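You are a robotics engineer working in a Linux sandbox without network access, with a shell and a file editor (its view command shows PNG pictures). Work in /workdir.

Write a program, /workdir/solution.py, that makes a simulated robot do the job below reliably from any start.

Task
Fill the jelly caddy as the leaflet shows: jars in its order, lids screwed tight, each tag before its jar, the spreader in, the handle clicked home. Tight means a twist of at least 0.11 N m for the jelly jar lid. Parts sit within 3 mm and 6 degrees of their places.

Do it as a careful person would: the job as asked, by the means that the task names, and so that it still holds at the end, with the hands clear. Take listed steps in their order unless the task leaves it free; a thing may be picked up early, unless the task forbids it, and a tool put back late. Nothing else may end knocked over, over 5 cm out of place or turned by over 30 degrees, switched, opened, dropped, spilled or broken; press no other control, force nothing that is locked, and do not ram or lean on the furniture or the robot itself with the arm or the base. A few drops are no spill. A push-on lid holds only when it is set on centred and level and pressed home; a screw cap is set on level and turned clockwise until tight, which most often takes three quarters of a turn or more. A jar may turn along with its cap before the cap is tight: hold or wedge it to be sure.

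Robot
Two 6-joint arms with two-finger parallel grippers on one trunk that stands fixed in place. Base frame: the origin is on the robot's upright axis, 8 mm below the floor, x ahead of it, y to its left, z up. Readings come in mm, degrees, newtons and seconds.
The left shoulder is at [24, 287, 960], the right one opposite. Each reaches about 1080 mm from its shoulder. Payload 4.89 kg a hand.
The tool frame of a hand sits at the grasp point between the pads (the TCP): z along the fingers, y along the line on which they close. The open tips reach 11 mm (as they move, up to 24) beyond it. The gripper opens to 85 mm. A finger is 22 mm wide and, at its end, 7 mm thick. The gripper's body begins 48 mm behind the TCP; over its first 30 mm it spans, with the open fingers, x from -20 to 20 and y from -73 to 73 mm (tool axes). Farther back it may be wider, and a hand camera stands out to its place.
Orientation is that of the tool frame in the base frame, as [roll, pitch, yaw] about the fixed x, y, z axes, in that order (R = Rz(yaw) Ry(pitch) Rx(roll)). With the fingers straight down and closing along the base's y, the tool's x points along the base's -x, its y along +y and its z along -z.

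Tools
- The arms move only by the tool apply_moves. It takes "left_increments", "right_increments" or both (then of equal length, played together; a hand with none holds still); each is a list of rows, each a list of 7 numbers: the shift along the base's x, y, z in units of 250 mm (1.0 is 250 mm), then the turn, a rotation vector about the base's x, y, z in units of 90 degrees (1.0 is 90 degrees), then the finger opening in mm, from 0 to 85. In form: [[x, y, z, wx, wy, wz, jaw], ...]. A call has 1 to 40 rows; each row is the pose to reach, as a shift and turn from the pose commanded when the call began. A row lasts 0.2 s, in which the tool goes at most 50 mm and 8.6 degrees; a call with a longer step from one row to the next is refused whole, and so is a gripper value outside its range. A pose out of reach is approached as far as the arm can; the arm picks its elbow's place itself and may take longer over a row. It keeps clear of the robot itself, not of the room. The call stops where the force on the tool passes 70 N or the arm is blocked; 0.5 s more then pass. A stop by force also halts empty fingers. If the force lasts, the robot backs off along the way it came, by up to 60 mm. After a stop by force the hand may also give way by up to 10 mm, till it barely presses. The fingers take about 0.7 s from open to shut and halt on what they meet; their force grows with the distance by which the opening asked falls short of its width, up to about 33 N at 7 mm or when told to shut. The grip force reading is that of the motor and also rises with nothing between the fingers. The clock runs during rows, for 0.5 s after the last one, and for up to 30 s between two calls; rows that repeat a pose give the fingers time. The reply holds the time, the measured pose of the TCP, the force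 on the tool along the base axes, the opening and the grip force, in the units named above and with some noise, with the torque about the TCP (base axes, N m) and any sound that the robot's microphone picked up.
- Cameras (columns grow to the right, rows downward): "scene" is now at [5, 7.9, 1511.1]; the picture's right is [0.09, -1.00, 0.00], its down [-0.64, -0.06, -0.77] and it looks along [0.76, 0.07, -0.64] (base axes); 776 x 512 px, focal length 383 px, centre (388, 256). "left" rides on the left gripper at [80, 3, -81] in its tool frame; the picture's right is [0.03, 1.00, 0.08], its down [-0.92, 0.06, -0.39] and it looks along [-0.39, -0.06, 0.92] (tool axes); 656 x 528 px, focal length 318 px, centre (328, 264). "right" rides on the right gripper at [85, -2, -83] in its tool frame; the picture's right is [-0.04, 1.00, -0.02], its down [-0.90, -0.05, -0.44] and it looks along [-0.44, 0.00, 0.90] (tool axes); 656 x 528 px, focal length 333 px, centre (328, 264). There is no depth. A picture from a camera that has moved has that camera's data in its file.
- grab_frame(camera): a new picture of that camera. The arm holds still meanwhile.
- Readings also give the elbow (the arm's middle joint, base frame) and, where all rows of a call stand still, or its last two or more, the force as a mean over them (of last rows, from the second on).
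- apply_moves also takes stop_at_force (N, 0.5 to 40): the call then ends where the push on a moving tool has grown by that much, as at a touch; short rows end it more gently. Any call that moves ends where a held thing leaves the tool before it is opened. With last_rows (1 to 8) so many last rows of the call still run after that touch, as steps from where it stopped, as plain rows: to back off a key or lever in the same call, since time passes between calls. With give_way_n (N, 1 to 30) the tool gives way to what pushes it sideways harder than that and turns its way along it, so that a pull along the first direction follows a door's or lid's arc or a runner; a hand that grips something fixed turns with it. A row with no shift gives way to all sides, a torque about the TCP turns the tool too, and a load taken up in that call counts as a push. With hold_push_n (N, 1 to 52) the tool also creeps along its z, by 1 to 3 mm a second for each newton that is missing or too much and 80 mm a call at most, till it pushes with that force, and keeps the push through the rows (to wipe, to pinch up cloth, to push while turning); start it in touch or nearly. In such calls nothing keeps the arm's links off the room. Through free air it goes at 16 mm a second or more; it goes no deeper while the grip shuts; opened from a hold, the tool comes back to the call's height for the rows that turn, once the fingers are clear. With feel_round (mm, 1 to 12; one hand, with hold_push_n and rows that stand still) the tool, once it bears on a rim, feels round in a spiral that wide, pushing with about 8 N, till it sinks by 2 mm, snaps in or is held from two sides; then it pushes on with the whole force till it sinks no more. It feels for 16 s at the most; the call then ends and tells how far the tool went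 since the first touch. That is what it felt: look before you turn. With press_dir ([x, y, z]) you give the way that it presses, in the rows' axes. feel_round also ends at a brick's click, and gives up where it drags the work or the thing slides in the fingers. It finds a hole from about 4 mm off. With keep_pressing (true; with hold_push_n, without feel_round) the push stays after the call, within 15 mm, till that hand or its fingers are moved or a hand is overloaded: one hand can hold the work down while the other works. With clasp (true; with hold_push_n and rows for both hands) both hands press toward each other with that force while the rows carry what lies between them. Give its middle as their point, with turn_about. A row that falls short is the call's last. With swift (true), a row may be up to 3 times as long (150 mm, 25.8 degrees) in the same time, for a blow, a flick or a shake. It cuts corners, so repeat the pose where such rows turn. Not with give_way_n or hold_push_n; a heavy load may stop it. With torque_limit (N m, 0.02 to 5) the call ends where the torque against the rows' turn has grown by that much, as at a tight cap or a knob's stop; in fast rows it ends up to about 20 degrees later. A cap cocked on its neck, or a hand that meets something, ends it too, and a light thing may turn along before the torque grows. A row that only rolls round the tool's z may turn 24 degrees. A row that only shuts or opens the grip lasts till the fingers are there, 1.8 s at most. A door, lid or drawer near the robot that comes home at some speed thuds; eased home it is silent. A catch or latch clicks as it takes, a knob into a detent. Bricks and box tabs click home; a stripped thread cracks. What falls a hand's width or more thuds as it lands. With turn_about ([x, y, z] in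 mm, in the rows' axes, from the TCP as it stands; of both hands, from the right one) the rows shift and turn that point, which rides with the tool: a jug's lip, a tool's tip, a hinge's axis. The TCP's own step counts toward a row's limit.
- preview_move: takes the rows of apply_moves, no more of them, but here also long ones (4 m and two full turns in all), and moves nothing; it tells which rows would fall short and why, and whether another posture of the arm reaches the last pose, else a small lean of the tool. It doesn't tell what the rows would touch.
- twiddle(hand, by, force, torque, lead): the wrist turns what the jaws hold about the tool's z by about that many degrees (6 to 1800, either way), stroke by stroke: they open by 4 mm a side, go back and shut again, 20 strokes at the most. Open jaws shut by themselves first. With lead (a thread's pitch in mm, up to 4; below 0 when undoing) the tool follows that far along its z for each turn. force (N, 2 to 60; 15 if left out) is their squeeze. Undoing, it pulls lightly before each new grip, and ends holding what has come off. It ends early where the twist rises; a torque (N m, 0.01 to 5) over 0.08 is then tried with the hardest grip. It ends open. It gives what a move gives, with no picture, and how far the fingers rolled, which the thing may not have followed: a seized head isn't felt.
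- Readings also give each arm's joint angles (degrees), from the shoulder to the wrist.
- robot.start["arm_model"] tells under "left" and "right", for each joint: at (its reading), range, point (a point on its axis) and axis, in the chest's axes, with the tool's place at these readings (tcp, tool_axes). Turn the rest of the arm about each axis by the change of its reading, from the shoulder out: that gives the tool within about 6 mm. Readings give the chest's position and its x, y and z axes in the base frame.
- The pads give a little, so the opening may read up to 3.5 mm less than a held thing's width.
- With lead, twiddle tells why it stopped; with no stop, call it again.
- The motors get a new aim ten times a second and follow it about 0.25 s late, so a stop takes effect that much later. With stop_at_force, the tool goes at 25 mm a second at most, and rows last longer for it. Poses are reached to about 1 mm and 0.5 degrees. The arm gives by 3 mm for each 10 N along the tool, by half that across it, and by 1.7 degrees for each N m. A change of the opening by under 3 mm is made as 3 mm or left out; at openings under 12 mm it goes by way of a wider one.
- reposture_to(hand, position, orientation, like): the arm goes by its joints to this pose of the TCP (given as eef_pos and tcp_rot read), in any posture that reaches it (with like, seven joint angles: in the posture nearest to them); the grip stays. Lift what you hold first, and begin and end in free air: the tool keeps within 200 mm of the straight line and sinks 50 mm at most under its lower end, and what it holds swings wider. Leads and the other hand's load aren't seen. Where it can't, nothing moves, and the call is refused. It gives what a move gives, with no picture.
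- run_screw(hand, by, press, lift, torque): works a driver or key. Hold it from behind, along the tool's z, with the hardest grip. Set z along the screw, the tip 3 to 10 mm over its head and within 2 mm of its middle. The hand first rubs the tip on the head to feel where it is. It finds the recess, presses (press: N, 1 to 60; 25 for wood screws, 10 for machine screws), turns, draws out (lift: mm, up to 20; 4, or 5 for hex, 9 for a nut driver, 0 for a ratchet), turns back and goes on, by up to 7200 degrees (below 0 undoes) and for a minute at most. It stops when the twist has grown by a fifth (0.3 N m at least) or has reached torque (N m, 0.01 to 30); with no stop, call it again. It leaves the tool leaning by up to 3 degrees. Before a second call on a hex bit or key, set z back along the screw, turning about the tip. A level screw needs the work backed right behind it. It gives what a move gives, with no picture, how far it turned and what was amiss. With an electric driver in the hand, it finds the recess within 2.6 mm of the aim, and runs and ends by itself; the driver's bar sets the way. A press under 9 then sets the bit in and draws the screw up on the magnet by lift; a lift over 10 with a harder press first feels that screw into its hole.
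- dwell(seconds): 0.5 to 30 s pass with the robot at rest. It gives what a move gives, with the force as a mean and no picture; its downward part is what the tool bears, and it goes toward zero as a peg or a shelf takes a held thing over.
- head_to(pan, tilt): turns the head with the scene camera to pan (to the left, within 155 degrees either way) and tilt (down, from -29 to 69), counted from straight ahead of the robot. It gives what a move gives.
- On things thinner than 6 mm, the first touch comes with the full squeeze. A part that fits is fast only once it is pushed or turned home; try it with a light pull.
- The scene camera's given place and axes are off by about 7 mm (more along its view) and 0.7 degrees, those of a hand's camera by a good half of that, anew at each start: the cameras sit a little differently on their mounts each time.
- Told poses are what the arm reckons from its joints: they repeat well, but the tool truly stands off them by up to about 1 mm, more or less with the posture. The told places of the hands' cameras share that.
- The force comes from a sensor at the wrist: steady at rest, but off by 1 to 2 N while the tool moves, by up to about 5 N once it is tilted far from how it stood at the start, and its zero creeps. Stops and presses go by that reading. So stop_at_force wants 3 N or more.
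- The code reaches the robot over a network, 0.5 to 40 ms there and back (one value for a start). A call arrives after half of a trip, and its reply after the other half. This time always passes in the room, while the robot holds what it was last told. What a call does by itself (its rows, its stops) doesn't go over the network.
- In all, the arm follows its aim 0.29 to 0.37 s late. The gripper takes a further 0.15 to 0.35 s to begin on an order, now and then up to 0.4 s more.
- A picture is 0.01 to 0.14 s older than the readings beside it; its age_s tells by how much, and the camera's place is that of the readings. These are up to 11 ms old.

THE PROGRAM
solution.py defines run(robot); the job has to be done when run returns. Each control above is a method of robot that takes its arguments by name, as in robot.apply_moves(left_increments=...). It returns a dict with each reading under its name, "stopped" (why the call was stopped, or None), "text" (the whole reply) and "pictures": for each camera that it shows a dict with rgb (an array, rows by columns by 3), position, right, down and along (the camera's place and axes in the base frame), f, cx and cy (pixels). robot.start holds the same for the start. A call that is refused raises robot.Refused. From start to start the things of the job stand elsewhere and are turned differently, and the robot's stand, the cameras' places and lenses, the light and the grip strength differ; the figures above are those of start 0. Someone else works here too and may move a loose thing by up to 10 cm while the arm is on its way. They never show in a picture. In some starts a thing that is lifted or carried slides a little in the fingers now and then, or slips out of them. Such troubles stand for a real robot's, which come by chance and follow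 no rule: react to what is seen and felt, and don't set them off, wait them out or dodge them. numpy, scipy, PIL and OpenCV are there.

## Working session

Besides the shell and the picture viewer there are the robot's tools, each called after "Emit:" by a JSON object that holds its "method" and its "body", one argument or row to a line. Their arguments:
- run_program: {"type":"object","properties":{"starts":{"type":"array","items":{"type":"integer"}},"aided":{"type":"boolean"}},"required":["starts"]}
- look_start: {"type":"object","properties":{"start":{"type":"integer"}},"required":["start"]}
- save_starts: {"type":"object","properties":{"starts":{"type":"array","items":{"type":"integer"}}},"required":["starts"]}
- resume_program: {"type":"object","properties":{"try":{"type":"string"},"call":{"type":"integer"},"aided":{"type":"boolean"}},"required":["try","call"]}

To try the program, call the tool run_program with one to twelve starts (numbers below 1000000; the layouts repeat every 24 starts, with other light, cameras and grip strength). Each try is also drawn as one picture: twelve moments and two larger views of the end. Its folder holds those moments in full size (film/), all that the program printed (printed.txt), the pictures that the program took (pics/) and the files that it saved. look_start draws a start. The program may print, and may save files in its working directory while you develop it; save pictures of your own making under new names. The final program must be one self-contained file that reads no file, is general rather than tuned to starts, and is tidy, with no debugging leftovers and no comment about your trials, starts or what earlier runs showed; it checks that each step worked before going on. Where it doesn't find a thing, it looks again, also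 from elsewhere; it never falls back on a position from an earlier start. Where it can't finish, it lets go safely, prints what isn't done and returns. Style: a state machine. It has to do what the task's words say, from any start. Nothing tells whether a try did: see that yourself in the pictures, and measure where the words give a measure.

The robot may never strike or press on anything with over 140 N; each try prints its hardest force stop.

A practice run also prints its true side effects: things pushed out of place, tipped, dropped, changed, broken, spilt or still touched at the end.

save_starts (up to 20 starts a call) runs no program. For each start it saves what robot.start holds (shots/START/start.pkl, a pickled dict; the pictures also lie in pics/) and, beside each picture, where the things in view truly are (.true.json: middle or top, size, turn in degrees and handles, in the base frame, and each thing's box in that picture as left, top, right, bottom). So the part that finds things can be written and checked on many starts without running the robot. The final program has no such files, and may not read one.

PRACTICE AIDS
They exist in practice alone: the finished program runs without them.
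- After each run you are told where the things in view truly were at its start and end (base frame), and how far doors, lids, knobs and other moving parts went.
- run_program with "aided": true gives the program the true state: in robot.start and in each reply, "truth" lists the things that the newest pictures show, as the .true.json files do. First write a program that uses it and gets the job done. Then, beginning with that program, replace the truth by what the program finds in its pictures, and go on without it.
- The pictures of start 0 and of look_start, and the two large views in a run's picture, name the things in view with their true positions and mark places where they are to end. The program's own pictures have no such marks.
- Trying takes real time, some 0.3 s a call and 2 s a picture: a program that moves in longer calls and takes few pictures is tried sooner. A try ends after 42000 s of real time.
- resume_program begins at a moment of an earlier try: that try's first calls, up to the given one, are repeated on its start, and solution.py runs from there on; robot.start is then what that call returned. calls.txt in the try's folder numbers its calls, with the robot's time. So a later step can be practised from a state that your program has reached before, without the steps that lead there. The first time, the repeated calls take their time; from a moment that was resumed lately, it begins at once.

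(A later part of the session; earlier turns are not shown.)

Emit:
{"method": "run_program", "body": {
  "starts": [78,81,82,83,96,99,100,101],
  "aided": true
}}

```text
start 78: the program ran to its end; ended at 2928 s after 1080 calls; force stops 0; side effects: none; picture: runs/019_start78/film.png
truly, at the start (base frame, mm): jelly caddy middle [700.0, 5.0, 727.0], turned -92.0 degrees; grape jelly jar middle [585.0, 178.0, 748.0], turned 39.0 degrees; grape tag middle [529.0, -370.0, 740.0], turned -81.0 degrees; cherry jelly jar middle [714.0, 243.0, 748.0], turned 80.0 degrees; cherry tag middle [564.0, -304.0, 740.0], turned 99.0 degrees; peach jelly jar middle [783.0, 281.0, 748.0], turned -27.0 degrees; peach tag middle [520.0, -311.0, 740.0], turned 99.0 degrees; lemon jelly jar middle [670.0, 439.0, 748.0], turned -121.0 degrees; lemon tag middle [574.0, -363.0, 740.0], turned -81.0 degrees; mint jelly jar middle [911.0, 340.0, 748.0], turned 131.0 degrees; mint tag middle [539.0, -429.0, 740.0], turned 99.0 degrees; wooden spreader middle [583.0, -422.0, 768.0], turned 99.0 degrees; jelly jar lid middle [724.0, -329.0, 722.0], turned -50.0 degrees; jelly jar lid middle [801.0, -433.0, 722.0], turned -62.0 degrees; jelly jar lid middle [563.0, 3.0, 722.0], turned 0.0 degrees; jelly jar lid middle [895.0, 79.0, 722.0], turned 115.0 degrees
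truly, at the end (base frame, mm): jelly caddy middle [702.0, 5.0, 727.0], turned -92.0 degrees; grape jelly jar middle [710.0, 140.0, 756.0], turned 25.0 degrees; grape tag middle [667.0, 142.0, 742.0], turned 88.0 degrees; cherry jelly jar middle [707.0, 73.0, 756.0], turned 85.0 degrees; cherry tag middle [664.0, 75.0, 742.0], turned 88.0 degrees; peach jelly jar middle [705.0, 5.0, 756.0], turned -35.0 degrees; peach tag middle [662.0, 6.0, 742.0], turned -92.0 degrees; lemon jelly jar middle [702.0, -63.0, 756.0], turned -155.0 degrees; lemon tag middle [659.0, -61.0, 742.0], turned 88.0 degrees; mint jelly jar middle [699.0, -131.0, 756.0], turned 25.0 degrees; mint tag middle [656.0, -129.0, 742.0], turned 88.0 degrees; wooden spreader middle [739.0, -98.0, 770.0], turned -92.0 degrees; jelly jar lid middle [699.0, -131.0, 785.0], turned -12.0 degrees; jelly jar lid middle [705.0, 5.0, 785.0], turned -47.0 degrees; jelly jar lid middle [702.0, -63.0, 785.0], turned 16.0 degrees; jelly jar lid middle [710.0, 140.0, 785.0], turned 112.0 degrees
The leaflet shows: grape, cherry, peach, lemon, mint
CARRY: the right arm did not arrive: injected drop
CARRY: the left arm did not arrive: injected drop
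CARRY: the left arm did not arrive: injected drop
CARRY: the left arm did not arrive: injected drop
CARRY: the right arm did not arrive: injected drop
CARRY: the spreader could not be lifted: injected drop
CARRY: the handle could not be lifted: injected drop
The caddy is filled.

start 81: the program ran to its end; ended at 2520 s after 953 calls; force stops 0; side effects: none; picture: runs/019_start81/film.png
truly, at the start (base frame, mm): jelly caddy middle [659.0, -201.0, 730.0], turned -120.0 degrees; grape jelly jar middle [793.0, 155.0, 750.0], turned 25.0 degrees; grape tag middle [608.0, -474.0, 743.0], turned 82.0 degrees; cherry jelly jar middle [813.0, 53.0, 750.0], turned -3.0 degrees; cherry tag middle [557.0, -526.0, 743.0], turned 82.0 degrees; peach jelly jar middle [697.0, 101.0, 750.0], turned -168.0 degrees; peach tag middle [565.0, -468.0, 743.0], turned 82.0 degrees; lemon jelly jar middle [603.0, 10.0, 750.0], turned 110.0 degrees; lemon tag middle [601.0, -532.0, 743.0], turned 82.0 degrees; mint jelly jar middle [810.0, 306.0, 750.0], turned 64.0 degrees; mint tag middle [549.0, -584.0, 743.0], turned 82.0 degrees; wooden spreader middle [593.0, -590.0, 770.0], turned 82.0 degrees; jelly jar lid middle [870.0, -396.0, 725.0], turned -45.0 degrees; jelly jar lid middle [692.0, -522.0, 725.0], turned -149.0 degrees; jelly jar lid middle [850.0, -530.0, 725.0], turned -49.0 degrees; jelly jar lid middle [695.0, 220.0, 725.0], turned 28.0 degrees
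truly, at the end (base frame, mm): jelly caddy middle [658.0, -198.0, 730.0], turned -120.0 degrees; grape jelly jar middle [727.0, -85.0, 758.0], turned -63.0 degrees; grape tag middle [691.0, -64.0, 745.0], turned 59.0 degrees; cherry jelly jar middle [694.0, -142.0, 758.0], turned -3.0 degrees; cherry tag middle [658.0, -121.0, 745.0], turned -120.0 degrees; peach jelly jar middle [660.0, -199.0, 758.0], turned 177.0 degrees; peach tag middle [624.0, -178.0, 745.0], turned -120.0 degrees; lemon jelly jar middle [626.0, -256.0, 758.0], turned 57.0 degrees; lemon tag middle [590.0, -235.0, 745.0], turned -120.0 degrees; mint jelly jar middle [593.0, -313.0, 758.0], turned -63.0 degrees; mint tag middle [556.0, -292.0, 745.0], turned 60.0 degrees; wooden spreader middle [643.0, -305.0, 772.0], turned -120.0 degrees; jelly jar lid middle [660.0, -199.0, 787.0], turned -124.0 degrees; jelly jar lid middle [626.0, -256.0, 787.0], turned -156.0 degrees; jelly jar lid middle [593.0, -313.0, 787.0], turned -87.0 degrees; jelly jar lid middle [694.0, -142.0, 787.0], turned -29.0 degrees
The leaflet shows: grape, cherry, peach, lemon, mint
CARRY: the right arm did not arrive: injected drop
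CARRY: the left arm did not arrive: injected drop
CARRY: the lid could not be lifted: injected drop
CARRY: the right arm did not arrive: injected drop
CARRY: the right arm did not arrive: injected drop
The caddy is filled.

start 82: the program ran to its end; ended at 2744 s after 1039 calls; force stops 0; side effects: none; picture: runs/019_start82/film.png
truly, at the start (base frame, mm): jelly caddy middle [668.0, -29.0, 731.0], turned 119.0 degrees; grape jelly jar middle [782.0, 402.0, 750.0], turned 103.0 degrees; grape tag middle [635.0, -327.0, 743.0], turned 110.0 degrees; cherry jelly jar middle [618.0, 267.0, 750.0], turned 21.0 degrees; cherry tag middle [654.0, -379.0, 743.0], turned -70.0 degrees; peach jelly jar middle [538.0, 322.0, 750.0], turned 8.0 degrees; peach tag middle [674.0, -312.0, 743.0], turned 110.0 degrees; lemon jelly jar middle [819.0, 106.0, 750.0], turned 37.0 degrees; lemon tag middle [655.0, -260.0, 743.0], turned 110.0 degrees; mint jelly jar middle [885.0, 252.0, 750.0], turned 164.0 degrees; mint tag middle [616.0, -274.0, 743.0], turned -70.0 degrees; wooden spreader middle [693.0, -364.0, 769.0], turned 110.0 degrees; jelly jar lid middle [742.0, -242.0, 726.0], turned 156.0 degrees; jelly jar lid middle [570.0, -468.0, 726.0], turned -135.0 degrees; jelly jar lid middle [554.0, -322.0, 726.0], turned 150.0 degrees; jelly jar lid middle [717.0, 273.0, 726.0], turned -73.0 degrees
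truly, at the end (base frame, mm): jelly caddy middle [668.0, -29.0, 731.0], turned 119.0 degrees; grape jelly jar middle [727.0, -139.0, 758.0], turned 117.0 degrees; grape tag middle [762.0, -120.0, 745.0], turned -61.0 degrees; cherry jelly jar middle [696.0, -85.0, 758.0], turned -3.0 degrees; cherry tag middle [731.0, -65.0, 745.0], turned -61.0 degrees; peach jelly jar middle [666.0, -30.0, 758.0], turned -3.0 degrees; peach tag middle [700.0, -10.0, 745.0], turned 119.0 degrees; lemon jelly jar middle [635.0, 25.0, 758.0], turned 57.0 degrees; lemon tag middle [669.0, 44.0, 745.0], turned 120.0 degrees; mint jelly jar middle [604.0, 79.0, 758.0], turned -123.0 degrees; mint tag middle [639.0, 99.0, 745.0], turned -60.0 degrees; wooden spreader middle [588.0, 34.0, 771.0], turned -60.0 degrees; jelly jar lid middle [666.0, -30.0, 785.0], turned -159.0 degrees; jelly jar lid middle [696.0, -85.0, 785.0], turned -101.0 degrees; jelly jar lid middle [727.0, -139.0, 785.0], turned 116.0 degrees; jelly jar lid middle [635.0, 25.0, 785.0], turned -149.0 degrees
The leaflet shows: grape, cherry, peach, lemon, mint
APPROACH: the mint jar is no longer where it was
CARRY: the peach jar could not be lifted: injected drop
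CARRY: the right arm did not arrive: injected drop
CARRY: the spreader could not be lifted: stopped in row 7 (right hand): the held thing left the tool; the commanded pose is now the measured one
CARRY: the right arm did not arrive: injected drop
SURVEY: not all found: spreader
CARRY: the handle could not be lifted: injected drop
The caddy is filled.

start 83: the program ran to its end; ended at 2636 s after 990 calls; force stops 0; side effects: none; picture: runs/019_start83/film.png
truly, at the start (base frame, mm): jelly caddy middle [846.0, -81.0, 735.0], turned -97.0 degrees; grape jelly jar middle [731.0, 276.0, 755.0], turned 172.0 degrees; grape tag middle [707.0, -442.0, 747.0], turned 101.0 degrees; cherry jelly jar middle [967.0, 172.0, 755.0], turned 152.0 degrees; cherry tag middle [685.0, -329.0, 747.0], turned -79.0 degrees; peach jelly jar middle [870.0, 371.0, 755.0], turned -50.0 degrees; peach tag middle [727.0, -321.0, 747.0], turned -79.0 degrees; lemon jelly jar middle [682.0, 111.0, 755.0], turned 139.0 degrees; lemon tag middle [738.0, -377.0, 747.0], turned -79.0 degrees; mint jelly jar middle [694.0, 199.0, 755.0], turned 11.0 degrees; mint tag middle [696.0, -386.0, 747.0], turned -79.0 degrees; wooden spreader middle [749.0, -434.0, 774.0], turned 101.0 degrees; jelly jar lid middle [720.0, -84.0, 730.0], turned 180.0 degrees; jelly jar lid middle [625.0, -433.0, 730.0], turned 132.0 degrees; jelly jar lid middle [816.0, -381.0, 730.0], turned 118.0 degrees; jelly jar lid middle [801.0, 169.0, 730.0], turned 1.0 degrees
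truly, at the end (base frame, mm): jelly caddy middle [847.0, -81.0, 734.0], turned -97.0 degrees; grape jelly jar middle [865.0, 48.0, 762.0], turned 141.0 degrees; grape tag middle [825.0, 53.0, 749.0], turned 83.0 degrees; cherry jelly jar middle [857.0, -17.0, 762.0], turned -159.0 degrees; cherry tag middle [817.0, -12.0, 749.0], turned 83.0 degrees; peach jelly jar middle [850.0, -81.0, 762.0], turned -99.0 degrees; peach tag middle [809.0, -76.0, 749.0], turned 83.0 degrees; lemon jelly jar middle [842.0, -146.0, 762.0], turned 81.0 degrees; lemon tag middle [801.0, -141.0, 749.0], turned 83.0 degrees; mint jelly jar middle [834.0, -210.0, 762.0], turned -99.0 degrees; mint tag middle [793.0, -205.0, 749.0], turned 83.0 degrees; wooden spreader middle [875.0, -183.0, 776.0], turned -97.0 degrees; jelly jar lid middle [850.0, -81.0, 790.0], turned -133.0 degrees; jelly jar lid middle [834.0, -210.0, 790.0], turned 143.0 degrees; jelly jar lid middle [842.0, -146.0, 790.0], turned 147.0 degrees; jelly jar lid middle [865.0, 48.0, 790.0], turned 27.0 degrees
The leaflet shows: grape, cherry, peach, lemon, mint
CARRY: the right arm did not arrive: injected drop
CARRY: the left arm did not arrive: injected drop
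CARRY: the handle could not be lifted: injected drop
CARRY: the left arm did not arrive: injected drop
CARRY: the right arm did not arrive: injected drop
The caddy is filled.

start 96: the program ran to its end; ended at 2918 s after 1115 calls; force stops 0; side effects: none; picture: runs/019_start96/film.png
truly, at the start (base frame, mm): jelly caddy middle [821.0, 6.0, 744.0], turned -91.0 degrees; grape jelly jar middle [709.0, 123.0, 763.0], turned 5.0 degrees; grape tag middle [738.0, -280.0, 756.0], turned -79.0 degrees; cherry jelly jar middle [666.0, 62.0, 763.0], turned -179.0 degrees; cherry tag middle [685.0, -233.0, 756.0], turned -79.0 degrees; peach jelly jar middle [859.0, 255.0, 763.0], turned -69.0 degrees; peach tag middle [727.0, -224.0, 756.0], turned -79.0 degrees; lemon jelly jar middle [826.0, 487.0, 763.0], turned -63.0 degrees; lemon tag middle [696.0, -288.0, 756.0], turned 101.0 degrees; mint jelly jar middle [1008.0, 475.0, 763.0], turned 77.0 degrees; mint tag middle [707.0, -343.0, 756.0], turned -79.0 degrees; wooden spreader middle [748.0, -335.0, 782.0], turned 101.0 degrees; jelly jar lid middle [838.0, -236.0, 739.0], turned 167.0 degrees; jelly jar lid middle [679.0, -125.0, 739.0], turned -109.0 degrees; jelly jar lid middle [849.0, -429.0, 739.0], turned -15.0 degrees; jelly jar lid middle [746.0, 441.0, 739.0], turned 54.0 degrees
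truly, at the end (base frame, mm): jelly caddy middle [820.0, 3.0, 744.0], turned -91.0 degrees; grape jelly jar middle [824.0, 131.0, 771.0], turned 27.0 degrees; grape tag middle [783.0, 131.0, 758.0], turned 89.0 degrees; cherry jelly jar middle [823.0, 67.0, 771.0], turned -153.0 degrees; cherry tag middle [783.0, 68.0, 758.0], turned -91.0 degrees; peach jelly jar middle [823.0, 3.0, 771.0], turned -153.0 degrees; peach tag middle [783.0, 4.0, 758.0], turned -91.0 degrees; lemon jelly jar middle [822.0, -60.0, 771.0], turned -33.0 degrees; lemon tag middle [782.0, -60.0, 758.0], turned -91.0 degrees; mint jelly jar middle [822.0, -124.0, 771.0], turned 87.0 degrees; mint tag middle [781.0, -124.0, 758.0], turned -91.0 degrees; wooden spreader middle [858.0, -93.0, 784.0], turned -91.0 degrees; jelly jar lid middle [823.0, 3.0, 799.0], turned -52.0 degrees; jelly jar lid middle [822.0, -124.0, 799.0], turned -69.0 degrees; jelly jar lid middle [822.0, -60.0, 799.0], turned 27.0 degrees; jelly jar lid middle [824.0, 131.0, 799.0], turned 53.0 degrees
The leaflet shows: grape, cherry, peach, lemon, mint
CARRY: the right arm did not arrive: injected drop
CARRY: the left arm did not arrive: injected drop
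CARRY: the left arm did not arrive: stopped in row 9 (left hand): the held thing left the tool; the commanded pose is now the measured one
CARRY: the right arm did not arrive: injected drop
CARRY: the right arm did not arrive: injected drop
CARRY: the left arm did not arrive: injected drop
SURVEY: not all found: handle
SURVEY: not all found: handle
SURVEY: not all found: handle
SURVEY: not all found: handle
Not done: the handle

start 99: the program ran to its end; ended at 955 s after 354 calls; force stops 0; side effects: none; picture: runs/019_start99/film.png
truly, at the start (base frame, mm): jelly caddy middle [743.0, -144.0, 730.0], turned -94.0 degrees; grape jelly jar middle [1030.0, 146.0, 750.0], turned -158.0 degrees; grape tag middle [724.0, -479.0, 742.0], turned -87.0 degrees; cherry jelly jar middle [712.0, 107.0, 750.0], turned 78.0 degrees; cherry tag middle [721.0, -423.0, 742.0], turned -87.0 degrees; peach jelly jar middle [848.0, 112.0, 750.0], turned 40.0 degrees; peach tag middle [685.0, -537.0, 742.0], turned 93.0 degrees; lemon jelly jar middle [713.0, 208.0, 750.0], turned -155.0 degrees; lemon tag middle [682.0, -481.0, 742.0], turned 93.0 degrees; mint jelly jar middle [919.0, 279.0, 750.0], turned -47.0 degrees; mint tag middle [679.0, -425.0, 742.0], turned 93.0 degrees; wooden spreader middle [727.0, -535.0, 769.0], turned 93.0 degrees; jelly jar lid middle [771.0, -633.0, 726.0], turned 51.0 degrees; jelly jar lid middle [944.0, -394.0, 726.0], turned 94.0 degrees; jelly jar lid middle [878.0, -450.0, 726.0], turned 148.0 degrees; jelly jar lid middle [1008.0, -146.0, 726.0], turned -70.0 degrees
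truly, at the end (base frame, mm): jelly caddy middle [743.0, -143.0, 730.0], turned -94.0 degrees; grape jelly jar middle [1030.0, 146.0, 750.0], turned -158.0 degrees; grape tag middle [665.0, -263.0, 722.0], turned -93.0 degrees; cherry jelly jar middle [712.0, 107.0, 750.0], turned 78.0 degrees; cherry tag middle [709.0, -77.0, 744.0], turned 87.0 degrees; peach jelly jar middle [848.0, 112.0, 750.0], turned 40.0 degrees; peach tag middle [705.0, -141.0, 744.0], turned 86.0 degrees; lemon jelly jar middle [713.0, 208.0, 750.0], turned -155.0 degrees; lemon tag middle [701.0, -204.0, 744.0], turned -94.0 degrees; mint jelly jar middle [919.0, 279.0, 750.0], turned -47.0 degrees; mint tag middle [697.0, -268.0, 744.0], turned -94.0 degrees; wooden spreader middle [727.0, -535.0, 769.0], turned 93.0 degrees; jelly jar lid middle [771.0, -633.0, 726.0], turned 51.0 degrees; jelly jar lid middle [944.0, -394.0, 726.0], turned 94.0 degrees; jelly jar lid middle [878.0, -450.0, 726.0], turned 148.0 degrees; jelly jar lid middle [1008.0, -146.0, 726.0], turned -70.0 degrees
The leaflet shows: grape, cherry, peach, lemon, mint
CARRY: the right arm did not arrive: injected drop
LET_GO: the grape tag did not stay where it was put
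SURVEY: not all found: tag
CHOOSE: no grasp brings the grape tag to its seat
CHOOSE: no grasp brings the grape tag to its seat
CHOOSE: no grasp brings the grape tag to its seat
Not done: the grape tag, the grape jar, the cherry jar, the peach jar, the lemon jar, the mint jar, the grape lid, the cherry lid, the peach lid, the lemon lid, the mint lid, the spreader, the handle

start 100: the program ran to its end; ended at 3702 s after 1388 calls; force stops 0; side effects: none; picture: runs/019_start100/film.png
truly, at the start (base frame, mm): jelly caddy middle [777.0, -9.0, 741.0], turned 82.0 degrees; grape jelly jar middle [688.0, 356.0, 761.0], turned -167.0 degrees; grape tag middle [770.0, -431.0, 753.0], turned 110.0 degrees; cherry jelly jar middle [780.0, 261.0, 761.0], turned -77.0 degrees; cherry tag middle [749.0, -375.0, 753.0], turned -70.0 degrees; peach jelly jar middle [832.0, 352.0, 761.0], turned 74.0 degrees; peach tag middle [728.0, -319.0, 753.0], turned 110.0 degrees; lemon jelly jar middle [666.0, 168.0, 761.0], turned 37.0 degrees; lemon tag middle [791.0, -359.0, 753.0], turned -70.0 degrees; mint jelly jar middle [658.0, -48.0, 761.0], turned 49.0 degrees; mint tag middle [770.0, -304.0, 753.0], turned 110.0 degrees; wooden spreader middle [812.0, -415.0, 781.0], turned 110.0 degrees; jelly jar lid middle [662.0, -240.0, 736.0], turned 30.0 degrees; jelly jar lid middle [878.0, -367.0, 736.0], turned -110.0 degrees; jelly jar lid middle [980.0, -251.0, 736.0], turned 126.0 degrees; jelly jar lid middle [955.0, 267.0, 736.0], turned -56.0 degrees
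truly, at the end (base frame, mm): jelly caddy middle [778.0, -9.0, 741.0], turned 82.0 degrees; grape jelly jar middle [756.0, -142.0, 769.0], turned -161.0 degrees; grape tag middle [798.0, -148.0, 755.0], turned 82.0 degrees; cherry jelly jar middle [766.0, -75.0, 769.0], turned -100.0 degrees; cherry tag middle [808.0, -81.0, 755.0], turned 82.0 degrees; peach jelly jar middle [775.0, -8.0, 769.0], turned 19.0 degrees; peach tag middle [818.0, -14.0, 755.0], turned -98.0 degrees; lemon jelly jar middle [785.0, 58.0, 769.0], turned -41.0 degrees; lemon tag middle [827.0, 53.0, 755.0], turned 82.0 degrees; mint jelly jar middle [795.0, 125.0, 769.0], turned 19.0 degrees; mint tag middle [837.0, 119.0, 755.0], turned 82.0 degrees; wooden spreader middle [751.0, 97.0, 783.0], turned -97.0 degrees; jelly jar lid middle [756.0, -142.0, 798.0], turned 69.0 degrees; jelly jar lid middle [766.0, -75.0, 798.0], turned -2.0 degrees; jelly jar lid middle [775.0, -8.0, 798.0], turned 105.0 degrees; jelly jar lid middle [795.0, 125.0, 798.0], turned -58.0 degrees
The leaflet shows: grape, cherry, peach, lemon, mint
CARRY: the peach tag could not be lifted: stopped in row 6 (right hand): the held thing left the tool; the commanded pose is now the measured one
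CARRY: the right arm did not arrive: injected drop
CARRY: the right arm did not arrive: stopped in row 9 (right hand): the held thing left the tool; the commanded pose is now the measured one
CARRY: the right arm did not arrive: injected drop
APPROACH: the peach jar is no longer where it was
CARRY: the left arm did not arrive: injected drop
CARRY: the left arm did not arrive: injected drop
CARRY: the right arm did not arrive: injected drop
CARRY: the left arm did not arrive: injected drop
SURVEY: not all found: handle
SURVEY: not all found: handle
SURVEY: not all found: handle
SURVEY: not all found: handle
Not done: the handle

start 101: the program ran to its end; ended at 1906 s after 707 calls; force stops 0; side effects: none; picture: runs/019_start101/film.png
truly, at the start (base frame, mm): jelly caddy middle [815.0, -27.0, 741.0], turned -92.0 degrees; grape jelly jar middle [731.0, 291.0, 761.0], turned -47.0 degrees; grape tag middle [734.0, -313.0, 753.0], turned -77.0 degrees; cherry jelly jar middle [691.0, 14.0, 761.0], turned 99.0 degrees; cherry tag middle [747.0, -371.0, 753.0], turned -77.0 degrees; peach jelly jar middle [872.0, 291.0, 761.0], turned -2.0 degrees; peach tag middle [790.0, -361.0, 753.0], turned -77.0 degrees; lemon jelly jar middle [686.0, 132.0, 761.0], turned -7.0 degrees; lemon tag middle [760.0, -428.0, 753.0], turned -77.0 degrees; mint jelly jar middle [656.0, 250.0, 761.0], turned 3.0 degrees; mint tag middle [777.0, -303.0, 753.0], turned 103.0 degrees; wooden spreader middle [804.0, -418.0, 781.0], turned 103.0 degrees; jelly jar lid middle [704.0, -104.0, 736.0], turned -18.0 degrees; jelly jar lid middle [1017.0, -131.0, 736.0], turned 60.0 degrees; jelly jar lid middle [944.0, -301.0, 736.0], turned 21.0 degrees; jelly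 jar lid middle [793.0, 421.0, 736.0], turned 73.0 degrees
truly, at the end (base frame, mm): jelly caddy middle [816.0, -28.0, 741.0], turned -92.0 degrees; grape jelly jar middle [824.0, 106.0, 769.0], turned -35.0 degrees; grape tag middle [782.0, 108.0, 755.0], turned 87.0 degrees; cherry jelly jar middle [822.0, 39.0, 769.0], turned 85.0 degrees; cherry tag middle [779.0, 40.0, 755.0], turned 88.0 degrees; peach jelly jar middle [819.0, -28.0, 769.0], turned -94.0 degrees; peach tag middle [776.0, -26.0, 755.0], turned 88.0 degrees; lemon jelly jar middle [816.0, -95.0, 769.0], turned -35.0 degrees; lemon tag middle [774.0, -93.0, 755.0], turned -92.0 degrees; mint jelly jar middle [813.0, -162.0, 769.0], turned 25.0 degrees; mint tag middle [771.0, -160.0, 755.0], turned -92.0 degrees; wooden spreader middle [853.0, -130.0, 783.0], turned -91.0 degrees; jelly jar lid middle [813.0, -162.0, 798.0], turned 57.0 degrees; jelly jar lid middle [819.0, -28.0, 798.0], turned 76.0 degrees; jelly jar lid middle [816.0, -95.0, 798.0], turned 0.0 degrees; jelly jar lid middle [824.0, 106.0, 798.0], turned 89.0 degrees
The leaflet shows: grape, cherry, peach, lemon, mint
CARRY: the left arm did not arrive: injected drop
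CARRY: the right arm did not arrive: injected drop
The caddy is filled.
```

```bash
cd /workdir && ls && ls src dev && wc -l src/*.py && ls -d */ | head -50
```

```text
cache
dev
pics
runs
shots
solution.py
src
start0
v
dev:
base.py
build.py
cal0.py
drop.py
ed.py
endview.py
exp.py
lg.sh
moved.py
near.py
par.sh
resume.py
sheet.py
show.py
sol.py
spy.py
t1.py
t10.py
t11.py
t12.py
t13.py
t14.py
t15.py
t16.py
t17.py
t18.py
t19.py
t2.py
t20.py
t21.py
t22.py
t3.py
t4.py
t5.py
t6.py
t7.py
t8.py
t9.py
tools.py
torq.py
truth.py
watch.py
x.py
y.py

src:
10_geometry.py
20_parts.py
30_vision.py
35_calibration.py
40_search.py
45_bench.py
50_arm.py
60_planner.py
70_job.py
   143 src/10_geometry.py
   255 src/20_parts.py
   180 src/30_vision.py
    48 src/35_calibration.py
   199 src/40_search.py
   260 src/45_bench.py
   166 src/50_arm.py
   377 src/60_planner.py
   484 src/70_job.py
  2112 total
cache/
dev/
pics/
runs/
shots/
src/
start0/
v/
```

```bash
cd /workdir && cat src/10_geometry.py src/20_parts.py src/30_vision.py
```

```text
"""Fill the jelly caddy as its leaflet shows: tags, jars, lids, spreader, handle.

Lengths are in mm, angles in degrees and poses are 4 x 4 matrices in the base frame.
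"""
import math
from contextlib import suppress
from dataclasses import dataclass, field, replace
from enum import Enum, auto
from functools import lru_cache
from itertools import islice, product

import cv2
import numpy as np
from scipy.ndimage import gaussian_filter1d, maximum_filter1d
from scipy.optimize import least_squares
from scipy.spatial import ConvexHull, KDTree
from scipy.spatial.distance import cdist
from scipy.spatial.transform import Rotation

UP = np.array([0.0, 0.0, 1.0])


class Trouble(Exception):
    """A step did not work."""


# ---------------------------------------------------------------- geometry

def shift(x=0.0, y=0.0, z=0.0):
    pose = np.eye(4)
    pose[:3, 3] = x, y, z
    return pose


def turn(x=0.0, y=0.0, z=0.0):
    pose = np.eye(4)
    pose[:3, :3] = cv2.Rodrigues(np.radians([x, y, z]))[0]
    return pose


def twist(step):
    return shift(*step[:3]) @ turn(*step[3:6])


def untwist(pose):
    return np.r_[pose[:3, 3], Rotation.from_matrix(pose[:3, :3]).as_rotvec(degrees=True)]


def inverse(pose):
    return np.linalg.inv(pose)


def carry(pose, points):
    return np.asarray(points, float) @ pose[:3, :3].T + pose[:3, 3]


def unit(vectors):
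    return vectors / np.maximum(np.linalg.norm(vectors, axis=-1, keepdims=True), 1e-9)


def yaw_of(pose):
    return math.degrees(math.atan2(pose[1, 0], pose[0, 0]))


def lean_of(pose):
    return math.degrees(math.acos(min(max(pose[2, 2], -1), 1)))


def apart(a, b):
    """The distance and the angle between two poses."""
    step = untwist(inverse(a) @ b)
    return np.linalg.norm(step[:3]), np.linalg.norm(step[3:])


def rectangle(half_x, half_y, x=0.0, y=0.0):
    return np.array([[-1, -1], [1, -1], [1, 1], [-1, 1]]) * [half_x, half_y] + [x, y]


def polygon(radius, corners, x=0.0, y=0.0):
    angles = (np.arange(corners) + 0.5) * 2 * np.pi / corners
    return radius * np.c_[np.cos(angles), np.sin(angles)] + [x, y]


def at_height(outline, z):
    return np.c_[outline, np.full(len(outline), z)]


def spaced(a, b, gap):
    """Points along a line, about a gap apart and short of its ends."""
    count = max(1, round(np.linalg.norm(b - a) / gap))
    return a + (b - a) * ((np.arange(count) + 0.5) / count)[:, None]


class Solid:
    """A convex body, given by its corners."""

    def __init__(self, corners):
        self.corners = np.asarray(corners, float)
        self.hull = ConvexHull(self.corners)
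        self.planes = np.unique(self.hull.equations.round(5) + 0.0, axis=0)

    def heights(self, points):
        return points @ self.planes[:, :3].T + self.planes[:, 3]

    def distance(self, points):
        return self.heights(points).max(axis=1)

    def hides(self, points, eye, grow):
        """Which of the points the body, grown a little, hides from the eye."""
        near, far = self.heights(points) - grow, self.heights(eye) - grow
        cut = near / np.where(near == far, 1e-9, near - far)
        enters = np.where(near > far, cut, 0).max(axis=1)
        leaves = np.where(near < far, cut, 1).min(axis=1)
        return enters < leaves

    def edges(self):
        """Each edge's two ends and the normals of the faces that meet in it."""
        hull = self.hull
        for face, neighbours in enumerate(hull.neighbors):
            for k, other in enumerate(neighbours):
                first, second = hull.equations[[face, other], :3]
                if other > face and first @ second < 0.99999:
                    yield *self.corners[np.delete(hull.simplices[face], k)], first, second

    def skin(self, gap):
        """Points all over the surface, about a gap apart."""
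        points = []
        for a, b, c in self.corners[self.hull.simplices]:
            count = int(np.linalg.norm([a - b, b - c, c - a], axis=1).max() / gap) + 2
            u, v = np.mgrid[0:1:count * 1j, 0:1:count * 1j].reshape(2, -1, 1)
            points.append((a + u * (b - a) + v * (c - a))[(u + v)[:, 0] < 1.001])
        points = np.concatenate([self.corners, *points])
        return points[np.unique(np.round(points / gap), axis=0, return_index=True)[1]]


def prism(outline, low, high, axes="xyz"):
    """An outline drawn out from low to high; axes names its two axes and then the third."""
    corners = np.r_[at_height(outline, low), at_height(outline, high)]
    return Solid(corners[:, [axes.index(axis) for axis in "xyz"]])


def box(xs, ys, zs):
    return Solid(list(product(xs, ys, zs)))


# ---------------------------------------------------------------- the parts of the kit
# Sizes are nominal; the kit's own scale is measured on the caddy. Each part's origin is
# the middle of its foot.

HUES = {"grape": 90, "cherry": 165, "peach": 192, "lemon": 216, "mint": 280}
PITCH = 65.0
CADDY_HALF, CADDY_TOP, CADDY_FLOOR = (186.4, 47.8), 21.0, 8.0
POCKET_Y, SLOT_Y, MORTISE_X, SPREADER_HOLE = 2.9, -38.2, 173.0, (97.5, 40.2)
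HOLDER_HALF, HOLDER_TOP, HOLDER_FLOOR = (90.5, 40.5), 15.8, 6.0
HOLDER_SLOTS = [(x, y) for y in (-21.7, 21.7) for x in (-57.2, 0.0, 57.2)]
TAG_LENGTH, TAG_THICKNESS, TAG_TOP = 42.0, 4.9, 34.3
JAR_FLATS, JAR_CORNERS, JAR_SHOULDER, JAR_TOP = 44.0, 50.8, 43.5, 61.0
NECK_RADIUS, JELLY_RADIUS, JELLY_TOP = 18.5, 15.5, 56.0
LID_RADIUS, LID_TOP, LID_DROP, THREAD_PITCH = 20.6, 11.4, 4.2, 4.0
SPREADER_THICKNESS, SPREADER_TOP = 5.6, 87.2
POST_THICKNESS, BAR_RADIUS, BAR_HEIGHT, HANDLE_TOP = 11.0, 8.5, 114.0, 129.5
LEAFLET_HALF, LEAFLET_LENGTH, LEAFLET_FACE = 211.0, 304.0, shift(z=2.5) @ turn(x=60)
DRAWN_TAGS = np.linspace((-85.5, 205, 0), (-25.5, 197, 0), 5)
DRAWN_JARS = np.linspace((19, 204, 0), (79, 195.5, 0), 5)


def marking(outline, height, dark=False, facing=0, normal=UP):
    """Lines on a level face; with facing, only those that face toward (1) or from (-1) the eye."""
    ring = at_height(outline, height)
    return [(a, b, normal, facing * np.cross(unit(b - a), UP) if facing else normal, True, dark, False)
            for a, b in zip(ring, np.roll(ring, -1, axis=0))]


class Shape:
    """Convex solids and markings, with the edge points that a camera can see of them.

    Plain solids take up room but show no edge of their own; hollows are open at the top.
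    """

    def __init__(self, solids, markings=(), plain=(), hollows=(), gap=2.5):
        self.solids, self.hollows = [*solids, *plain], hollows
        lines = [(*edge, edge[2] @ edge[3] < 0.7, False, True)
                 for solid in solids for edge in solid.edges()]
        lines += [line for group in markings for line in group]
        rows = np.array([[*point, *unit(b - a), *first, *second, *flags]
                         for a, b, first, second, *flags in lines for point in spaced(a, b, gap)])
        self.points, self.tangents, self.first, self.second = np.split(rows[:, :12], 4, axis=1)
        self.sharp, self.dark, self.bodily = rows[:, 12:].T > 0
        self.corners = np.concatenate([solid.corners for solid in self.solids])
        self.middle = (self.corners.min(axis=0) + self.corners.max(axis=0)) / 2
        self.radius = np.linalg.norm(self.corners - self.middle, axis=1).max()
        spread = self.points.var(axis=0)
        self.gyration = np.sqrt(spread.sum() - spread)
        skin = np.concatenate([solid.skin(6) for solid in (*self.solids, *hollows)])
        self.skin = skin[self.distance(skin) < 0.1]

    def distance(self, points):
        outside = np.min([solid.distance(points) for solid in self.solids], axis=0)
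        return np.max([outside, *(-hollow.distance(points) for hollow in self.hollows)], axis=0)

    def hides(self, points, eye, grow):
        hidden = np.any([solid.hides(points, eye, grow) for solid in self.solids], axis=0)
        for hollow in self.hollows:
            rise = (self.corners[:, 2].max() - points[:, 2:]) / (eye[2] - points[:, 2:])
            mouth = points + rise * (eye - points)
            hidden &= np.maximum(hollow.distance(points), hollow.distance(mouth)) > -1
        return hidden

    def shown(self, eye):
        """Which edge points show from an eye that is given in the shape's own frame."""
        sight = unit(eye - self.points)
        first, second = (sight * self.first).sum(axis=1), (sight * self.second).sum(axis=1)
        shown = (self.bodily & (first * second < 0)) | (self.sharp & (first > 0) & (second > 0))
        for solid in self.solids:
            chosen = shown & self.bodily
            shown[chosen] = ~solid.hides(self.points[chosen], eye, -0.05)
        return shown


def caddy_shape():
    pockets = [polygon(26.0, 6, PITCH * k, POCKET_Y) for k in range(-2, 3)]
    holes = pockets + [rectangle(21.3, 2.7, PITCH * k, SLOT_Y) for k in range(-2, 3)]
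    holes += [rectangle(6.0, 19.2, side * MORTISE_X) for side in (-1, 1)]
    holes += [rectangle(5.0, 3.1, *SPREADER_HOLE)]
    return Shape([prism(rectangle(*CADDY_HALF), 0, CADDY_TOP)],
                 [marking(hole, CADDY_TOP, dark=True) for hole in holes],
                 hollows=[prism(pocket, CADDY_FLOOR, 2 * CADDY_TOP) for pocket in pockets], gap=4)


def holder_shape():
    return Shape([prism(rectangle(*HOLDER_HALF), 0, HOLDER_TOP)], gap=4)


def tag_shape():
    return Shape([prism(rectangle(TAG_LENGTH / 2, TAG_THICKNESS / 2), 0, TAG_TOP)], gap=1.6)


def jar_shape():
    mouth, wall = polygon(JELLY_RADIUS, 72), polygon(JAR_CORNERS / 2, 6)
    return Shape([Solid(np.r_[at_height(wall, 3), at_height(wall, 41), at_height(0.75 * wall, 47)])],
                 [marking(mouth, JAR_TOP, facing=1), marking(mouth, JELLY_TOP, facing=-1)],
                 [prism(0.9 * wall, 0, 3), prism(polygon(NECK_RADIUS, 16), JAR_SHOULDER, JAR_TOP)])


def lid_shape():
    inside = polygon(LID_RADIUS - 1.3, 60)
    return Shape([prism(polygon(LID_RADIUS, 60), 0, LID_TOP)],
                 [marking(inside, 0, facing=1, normal=-UP),
                  marking(inside, LID_TOP - 1.5, facing=-1, normal=-UP)])


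def mirrored(half):
    return np.r_[half, np.array(half)[::-1] * [-1, 1]]


def spreader_shape():
    half = SPREADER_THICKNESS / 2
    blade = mirrored([(4.7, 49), (10.4, 62), (11.2, 80), (8, 85.3), (3, SPREADER_TOP)])
    return Shape([prism(rectangle(4.7, half), 0, 49), prism(blade, -half, half, "xzy")], gap=1.8)


def handle_shape():
    post = mirrored([(18.3, 0), (19.1, 13), (13.4, 117), (11.6, 123), (6.7, 128), (1, HANDLE_TOP)])
    inner = MORTISE_X - POST_THICKNESS / 2
    solids = [prism(post, side * inner, side * (inner + POST_THICKNESS), "yzx") for side in (-1, 1)]
    bar = prism(polygon(BAR_RADIUS, 24, 0, BAR_HEIGHT), -inner, inner, "yzx")
    return Shape([*solids, bar], gap=4)


def leaflet_shape():
    sheet = at_height(rectangle(LEAFLET_HALF, LEAFLET_LENGTH / 2, 0, LEAFLET_LENGTH / 2), 0)
    board = Solid(carry(LEAFLET_FACE, np.r_[sheet, sheet - UP]))
    rules = [[(x, 8, 0), (x, 273, 0)] for x in np.linspace(-201, 201, 5)]
    rules += [[(-201, y, 0), (201, y, 0)] for y in np.linspace(8, 273, 3)]
    normal = LEAFLET_FACE[:3, 2]
    return Shape([board], [[(*carry(LEAFLET_FACE, rule), normal, normal, True, False, False)
                            for rule in rules]], gap=10)


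@dataclass(frozen=True)
class Kind:
    shape: Shape
    count: int = 1
    symmetry: int = 360  # the least turn after which it is the same
    level: float = 0.0  # the height of the outline by which it is searched
    seats: tuple = ()  # where its foot comes to rest in the caddy, before any fastening
    depth: float = CADDY_TOP - CADDY_FLOOR  # how far it sinks into its seat
    rests: tuple = ((0, 0),)  # the turns about x and y in which it can be left on the table


def row_of_seats(y, z):
    return tuple((PITCH * k, y, z) for k in range(-2, 3))


KINDS = {
    "leaflet": Kind(leaflet_shape()),
    "caddy": Kind(caddy_shape(), 1, 360, CADDY_TOP),
    "holder": Kind(holder_shape(), 1, 180, HOLDER_TOP),
    "spreader": Kind(spreader_shape(), 1, 180, SPREADER_TOP - 2, ((*SPREADER_HOLE, CADDY_FLOOR),),
                     rests=((90, 0),)),
    "tag": Kind(tag_shape(), 5, 180, TAG_TOP, row_of_seats(SLOT_Y, CADDY_FLOOR),
                rests=((0, 0), (90, 0), (0, 90))),
    "handle": Kind(handle_shape(), 1, 180, BAR_HEIGHT, ((0, 0, CADDY_FLOOR),),
                   rests=((0, 0), (93, 0))),
    "jar": Kind(jar_shape(), 5, 60, JELLY_TOP + 2, row_of_seats(POCKET_Y, CADDY_FLOOR),
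                rests=((0, 0), (0, 90))),
    "lid": Kind(lid_shape(), 5, 20, LID_TOP - 1,
                row_of_seats(POCKET_Y, CADDY_FLOOR + JAR_TOP - LID_DROP), LID_DROP,
                rests=((0, 0), (0, 90))),
}


@dataclass(eq=False)
class Thing:
    kind: str
    pose: np.ndarray
    scale: float = 1.0
    flavour: str = ""
    guests: list = field(default_factory=list)  # what stands in it and moves with it

    def __str__(self):
        return f"the {self.flavour} {self.kind}".replace("  ", " ")

    @property
    def shape(self):
        return KINDS[self.kind].shape

    @property
    def middle(self):
        return self.outward(self.shape.middle)

    @property
    def skin(self):
        return self.outward(self.shape.skin)

    def outward(self, points):
        return carry(self.pose, np.asarray(points) * self.scale)

    def inward(self, points):
        return (points - self.pose[:3, 3]) @ self.pose[:3, :3] / self.scale

    def distance(self, points):
        return self.shape.distance(self.inward(points))

    def hides(self, points, eye, grow=0.0):
        return self.shape.hides(self.inward(points), self.inward(eye), grow)

    def frame(self, x=0.0, y=0.0, z=0.0):
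        """The pose of a spot on the thing, given in nominal sizes."""
        return self.pose @ shift(*(np.array([x, y, z]) * self.scale))

    def at(self, pose):
        return Thing(self.kind, pose, self.scale, self.flavour)

    def resting(self, attitude, height):
        """The pose in which the thing lies at a height over the origin, turned as given."""
        turned = self.at(attitude)
        foot = turned.outward(self.shape.corners)[:, 2].min()
        return shift(*-turned.middle[:2], height - foot) @ attitude

    def alike(self, pose):
        """All poses in which the thing is the same as in one."""
        return [pose @ turn(z=yaw) for yaw in range(0, 360, KINDS[self.kind].symmetry)]

    def move_to(self, pose):
        for guest in self.guests:
            guest.pose = pose @ inverse(self.pose) @ guest.pose
        self.pose = pose


# ---------------------------------------------------------------- the hand's own shape

def tip_length(opening):
    """How far the finger tips reach beyond the TCP."""
    return 10.8 + 0.945 * (np.sqrt(57.15 ** 2 - (opening / 2 - 4.9) ** 2) - 43.0)


@lru_cache(maxsize=None)
def finger_solids(opening):
    half, tip = opening / 2, tip_length(opening)
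    elbow = -64 - 0.3 * opening
    solids = [prism(mirrored([(24, -48), (43, -82), (38, -100)]), -19, 19, "yzx")]
    for side in (-1, 1):
        link = np.array([(half + 2, tip - 41), (half + 31, tip - 44), (half + 34, tip - 50),
                         (70, elbow), (66, elbow - 8), (8, -84)]) * [side, 1]
        solids += [box((-11, 11), (side * half, side * (half + 7)), (tip - 8, tip)),
                   box((-11, 11), (side * half, side * (half + 13.5)), (tip - 43, tip - 6)),
                   prism(link, -18, 18, "yzx")]
    return solids


WRIST_SOLIDS = [prism(polygon(43, 8), -300, -96), box((30, 103), (-19, 19), (-128, -80)),
                box((-56, -30), (-19, 19), (-124, -84))]
HAND_SPINE = np.array([(0, 0, -40), (0, 0, -140), (50, 0, -100)])


def lowest(pose, solids):
    return min((solid.corners @ pose[2, :3]).min() for solid in solids) + pose[2, 3]


# ---------------------------------------------------------------- pictures

OPPONENT = np.array([[0.35, 0.35, 0.35], [0.71, -0.71, 0.0], [0.41, 0.41, -0.82]], np.float32)


class View:
    """One picture with its camera.

    mount corrects the told camera pose and is shared by all views of that camera; hands are
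    the poses and solids of the grippers that may be in the picture.
    """

    def __init__(self, picture, mount, hands=()):
        self.rgb = cv2.GaussianBlur(picture["rgb"].astype(np.float32), (0, 0), 0.6)
        pixels = self.rgb[::4, ::4].reshape(-1, 3)
        light = pixels.min(axis=1)
        self.grey = np.median(chroma(pixels[light >= np.median(light)]), axis=0)
        self.told = np.eye(4)
        axes = np.array([picture["right"], picture["down"], picture["along"]]).T
        self.told[:3, :3] = Rotation.from_matrix(axes).as_matrix()
        self.told[:3, 3] = picture["position"]
        self.focal = picture["f"]
        self.centre = np.array([picture["cx"], picture["cy"]]) - 0.5
        self.size = np.array(self.rgb.shape[1::-1])
        self.mount, self.hands = mount, hands

    @property
    def pose(self):
        return self.told @ self.mount

    @property
    def eye(self):
        return self.pose[:3, 3]

    def project(self, points, pose=None):
        pose = self.pose if pose is None else pose
        local = (points - pose[:3, 3]) @ pose[:3, :3]
        return self.centre + self.focal * local[..., :2] / np.maximum(local[..., 2:], 5.0)

    def inside(self, pixels, border=3):
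        return ((pixels > border) & (pixels < self.size - 1 - border)).all(axis=-1)

    def sees(self, points, others=(), grow=1.0):
        """Which points lie in the picture, hidden neither by the fingers nor by other things."""
        seen, eye = self.inside(self.project(points)), self.eye
        for tool, solids in self.hands:
            local, local_eye = carry(inverse(tool), points), carry(inverse(tool), eye)
            for solid in solids:
                seen[seen] = ~solid.hides(local[seen], local_eye, grow)
        sight = unit(points - eye)
        for other in others:
            passing = np.linalg.norm(np.cross(sight, other.middle - eye), axis=1)
            near = seen & (passing < 1.1 * other.shape.radius + 3)
            if near.any():
                seen[near] = ~other.hides(points[near], eye, grow)
        return seen

    def colours(self, points):
        return sample(self.rgb, self.project(points))

    def tints(self, points):
        return chroma(self.colours(points)) - self.grey


def chroma(rgb):
    return np.log(rgb + 12) @ OPPONENT[1:].T


def sample(image, pixels):
    """The image's values at an array of pixel positions."""
    flat = pixels.reshape(-1, 2).astype(np.float32)
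    padded = np.resize(flat, (len(flat) // 1024 + 1, 1024, 2))
    values = cv2.remap(image, padded, None, cv2.INTER_LINEAR, borderMode=cv2.BORDER_REPLICATE)
    channels = image.shape[2:]
    return values.reshape(-1, *channels)[:len(flat)].reshape(*pixels.shape[:-1], *channels)


class Trace:
    """The contrast across a thing's edges in one view, to a reach (pixels) on either side."""

    STEP = 0.5

    def __init__(self, thing, view, reach, others=(), grow=1.0):
        shape, others = thing.shape, [other for other in others if other is not thing]
        chosen = shape.shown(thing.inward(view.eye))
        chosen[chosen] = view.sees(thing.outward(shape.points[chosen]), others, grow)
        self.view, self.local = view, shape.points[chosen]
        self.points = thing.outward(self.local)
        self.pixels = view.project(self.points)
        along = view.project(thing.outward(self.local + 0.1 * shape.tangents[chosen])) - self.pixels
        depth = (self.points - view.eye) @ view.pose[:3, 2]
        self.weight = np.minimum(np.linalg.norm(along, axis=1) * depth / (0.07 * view.focal), 1)
        along = unit(along)
        self.across = along[:, ::-1] * [-1, 1]
        count = int(reach / self.STEP)
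        self.offsets = np.arange(-count, count + 1) * self.STEP
        wide = np.arange(-count - 2, count + 3)[:, None] * self.STEP
        lines = self.pixels[:, None] + wide * self.across[:, None]
        colour = sum(sample(view.rgb, lines + k * along[:, None]) for k in (-1.3, 0, 1.3)) / 3
        change = (colour[:, 4:] - colour[:, :-4]) @ OPPONENT.T
        change[shape.dark[chosen, None] & (change[..., 0] < 0)] = 0
        light = gaussian_filter1d(colour.max(axis=2), 12, axis=1, mode="nearest")[:, 2:-2]
        self.contrast = np.linalg.norm(change, axis=2) / (light + 25)

    def slopes(self, frame):
        """Pixels that each point moves across its edge for a unit of each twist in a frame."""
        local = carry(inverse(frame), self.points)
        moved = [self.view.project(carry(frame @ twist(step), local)) for step in np.eye(6) * 0.01]
        return ((np.array(moved) - self.pixels) * self.across).sum(axis=2).T * 100

    def peaks(self, spread):
        """The offset of the likeliest edge at each point, and how clear it is (0 to 1)."""
        before, here, after = self.contrast[:, :-2], self.contrast[:, 1:-1], self.contrast[:, 2:]
        nearness = np.exp(-0.5 * (self.offsets[1:-1] / spread) ** 2)
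        merit = np.sqrt(here) * nearness * ((here >= before) & (here > after))
        best = np.arange(len(here)), merit.argmax(axis=1)
        bend = np.minimum(before[best] - 2 * here[best] + after[best], -1e-9)
        fine = np.clip(0.5 * (before[best] - after[best]) / bend, -0.5, 0.5) * self.STEP
        return self.offsets[1:-1][best[1]] + fine, clarity(here[best]) * (merit[best] > 0)


def clarity(contrast):
    return contrast ** 2 / (contrast ** 2 + 0.06 ** 2)


def best_step(traces, frame, scope):
    """Search the twists within a scope for the one that lays most edges on contrast."""
    slopes = np.concatenate([trace.slopes(frame) for trace in traces]) / Trace.STEP
    merit = np.concatenate([trace.weight[:, None] * trace.contrast / (trace.contrast + 0.12)
                            for trace in traces])
    thin = len(merit) // 500 + 1
    slopes, merit = slopes[::thin], np.pad(merit[::thin], ((0, 0), (1, 1)))
    rows, last = np.arange(len(merit)), merit.shape[1] - 1
    dice = np.random.default_rng(0)
    steps = np.r_[np.zeros((1, 6)), dice.uniform(-1, 1, (3000, 6))]
    width = 0.8 * len(steps) ** (-1 / np.count_nonzero(scope))
    span = np.sqrt(((slopes * scope) ** 2).sum(axis=1).mean())
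    for _ in range(7):
        slack = 0.5 * width * span
        soft = gaussian_filter1d(maximum_filter1d(merit, int(slack) * 2 + 1), max(slack / 2, 0.5))
        columns = np.clip(np.rint((steps * scope) @ slopes.T + last / 2), 0, last).astype(int)
        scores = soft[rows, columns].mean(axis=1) * (1 - 0.02 * (steps ** 2).sum(axis=1))
        elite = steps[np.argsort(-scores)[:25]]
        steps = np.r_[elite, np.repeat(elite, 40, axis=0) + dice.normal(0, width, (1000, 6))]
        steps, width = np.clip(steps, -1, 1) * (scope > 0), width * 0.62
    return elite[0] * scope


def fit(thing, views, scope, others=(), frame=None, grow=1.0):
    """Lay a thing's edges on the pictures, and tell what share of them is borne out.

    scope bounds the shifts and turns, in a frame that is upright at the thing unless given.
    """
    scope = np.array(scope, float)
    frame = shift(*thing.middle) if frame is None else frame
    nearest = min(np.linalg.norm(view.eye - thing.middle) for view in views)
    travel = np.linalg.norm(scope[:3]) + np.radians(scope[3:].max()) * thing.shape.radius
    reach = np.clip(travel * views[0].focal / nearest, 4, 70)
    traces = [Trace(part, view, reach, others, grow)
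              for part in (thing, *thing.guests) for view in views]
    if sum(len(trace.points) for trace in traces) < 15:
        return 0.0
    step, start = best_step(traces, frame, scope), inverse(frame) @ thing.pose
    stiffness = np.diag(1 / np.maximum(scope, 1e-3) ** 2)
    for spread in (2.0, 1.4, 1.0, 1.0):
        thing.move_to(frame @ twist(step) @ start)
        traces = [Trace(thing, view, 4, others, grow) for view in views]
        slopes = np.concatenate([trace.slopes(frame @ shift(*step[:3])) for trace in traces])
        offsets, clear = np.concatenate([trace.peaks(spread) for trace in traces], axis=1)
        weight, change = np.concatenate([trace.weight for trace in traces]), np.zeros(6)
        for _ in range(6):
            trust = weight * clear / (1 + ((offsets - slopes @ change) / (0.4 * spread)) ** 2)
            change = np.linalg.solve((slopes.T * trust) @ slopes + stiffness,
                                     (slopes.T * trust) @ offsets - stiffness @ step)
        step = step + change
    thing.move_to(frame @ twist(step) @ start)
    borne = clear * np.exp(-0.5 * (offsets - slopes @ change) ** 2)
    return float(weight @ borne / (weight.sum() + 5))
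```

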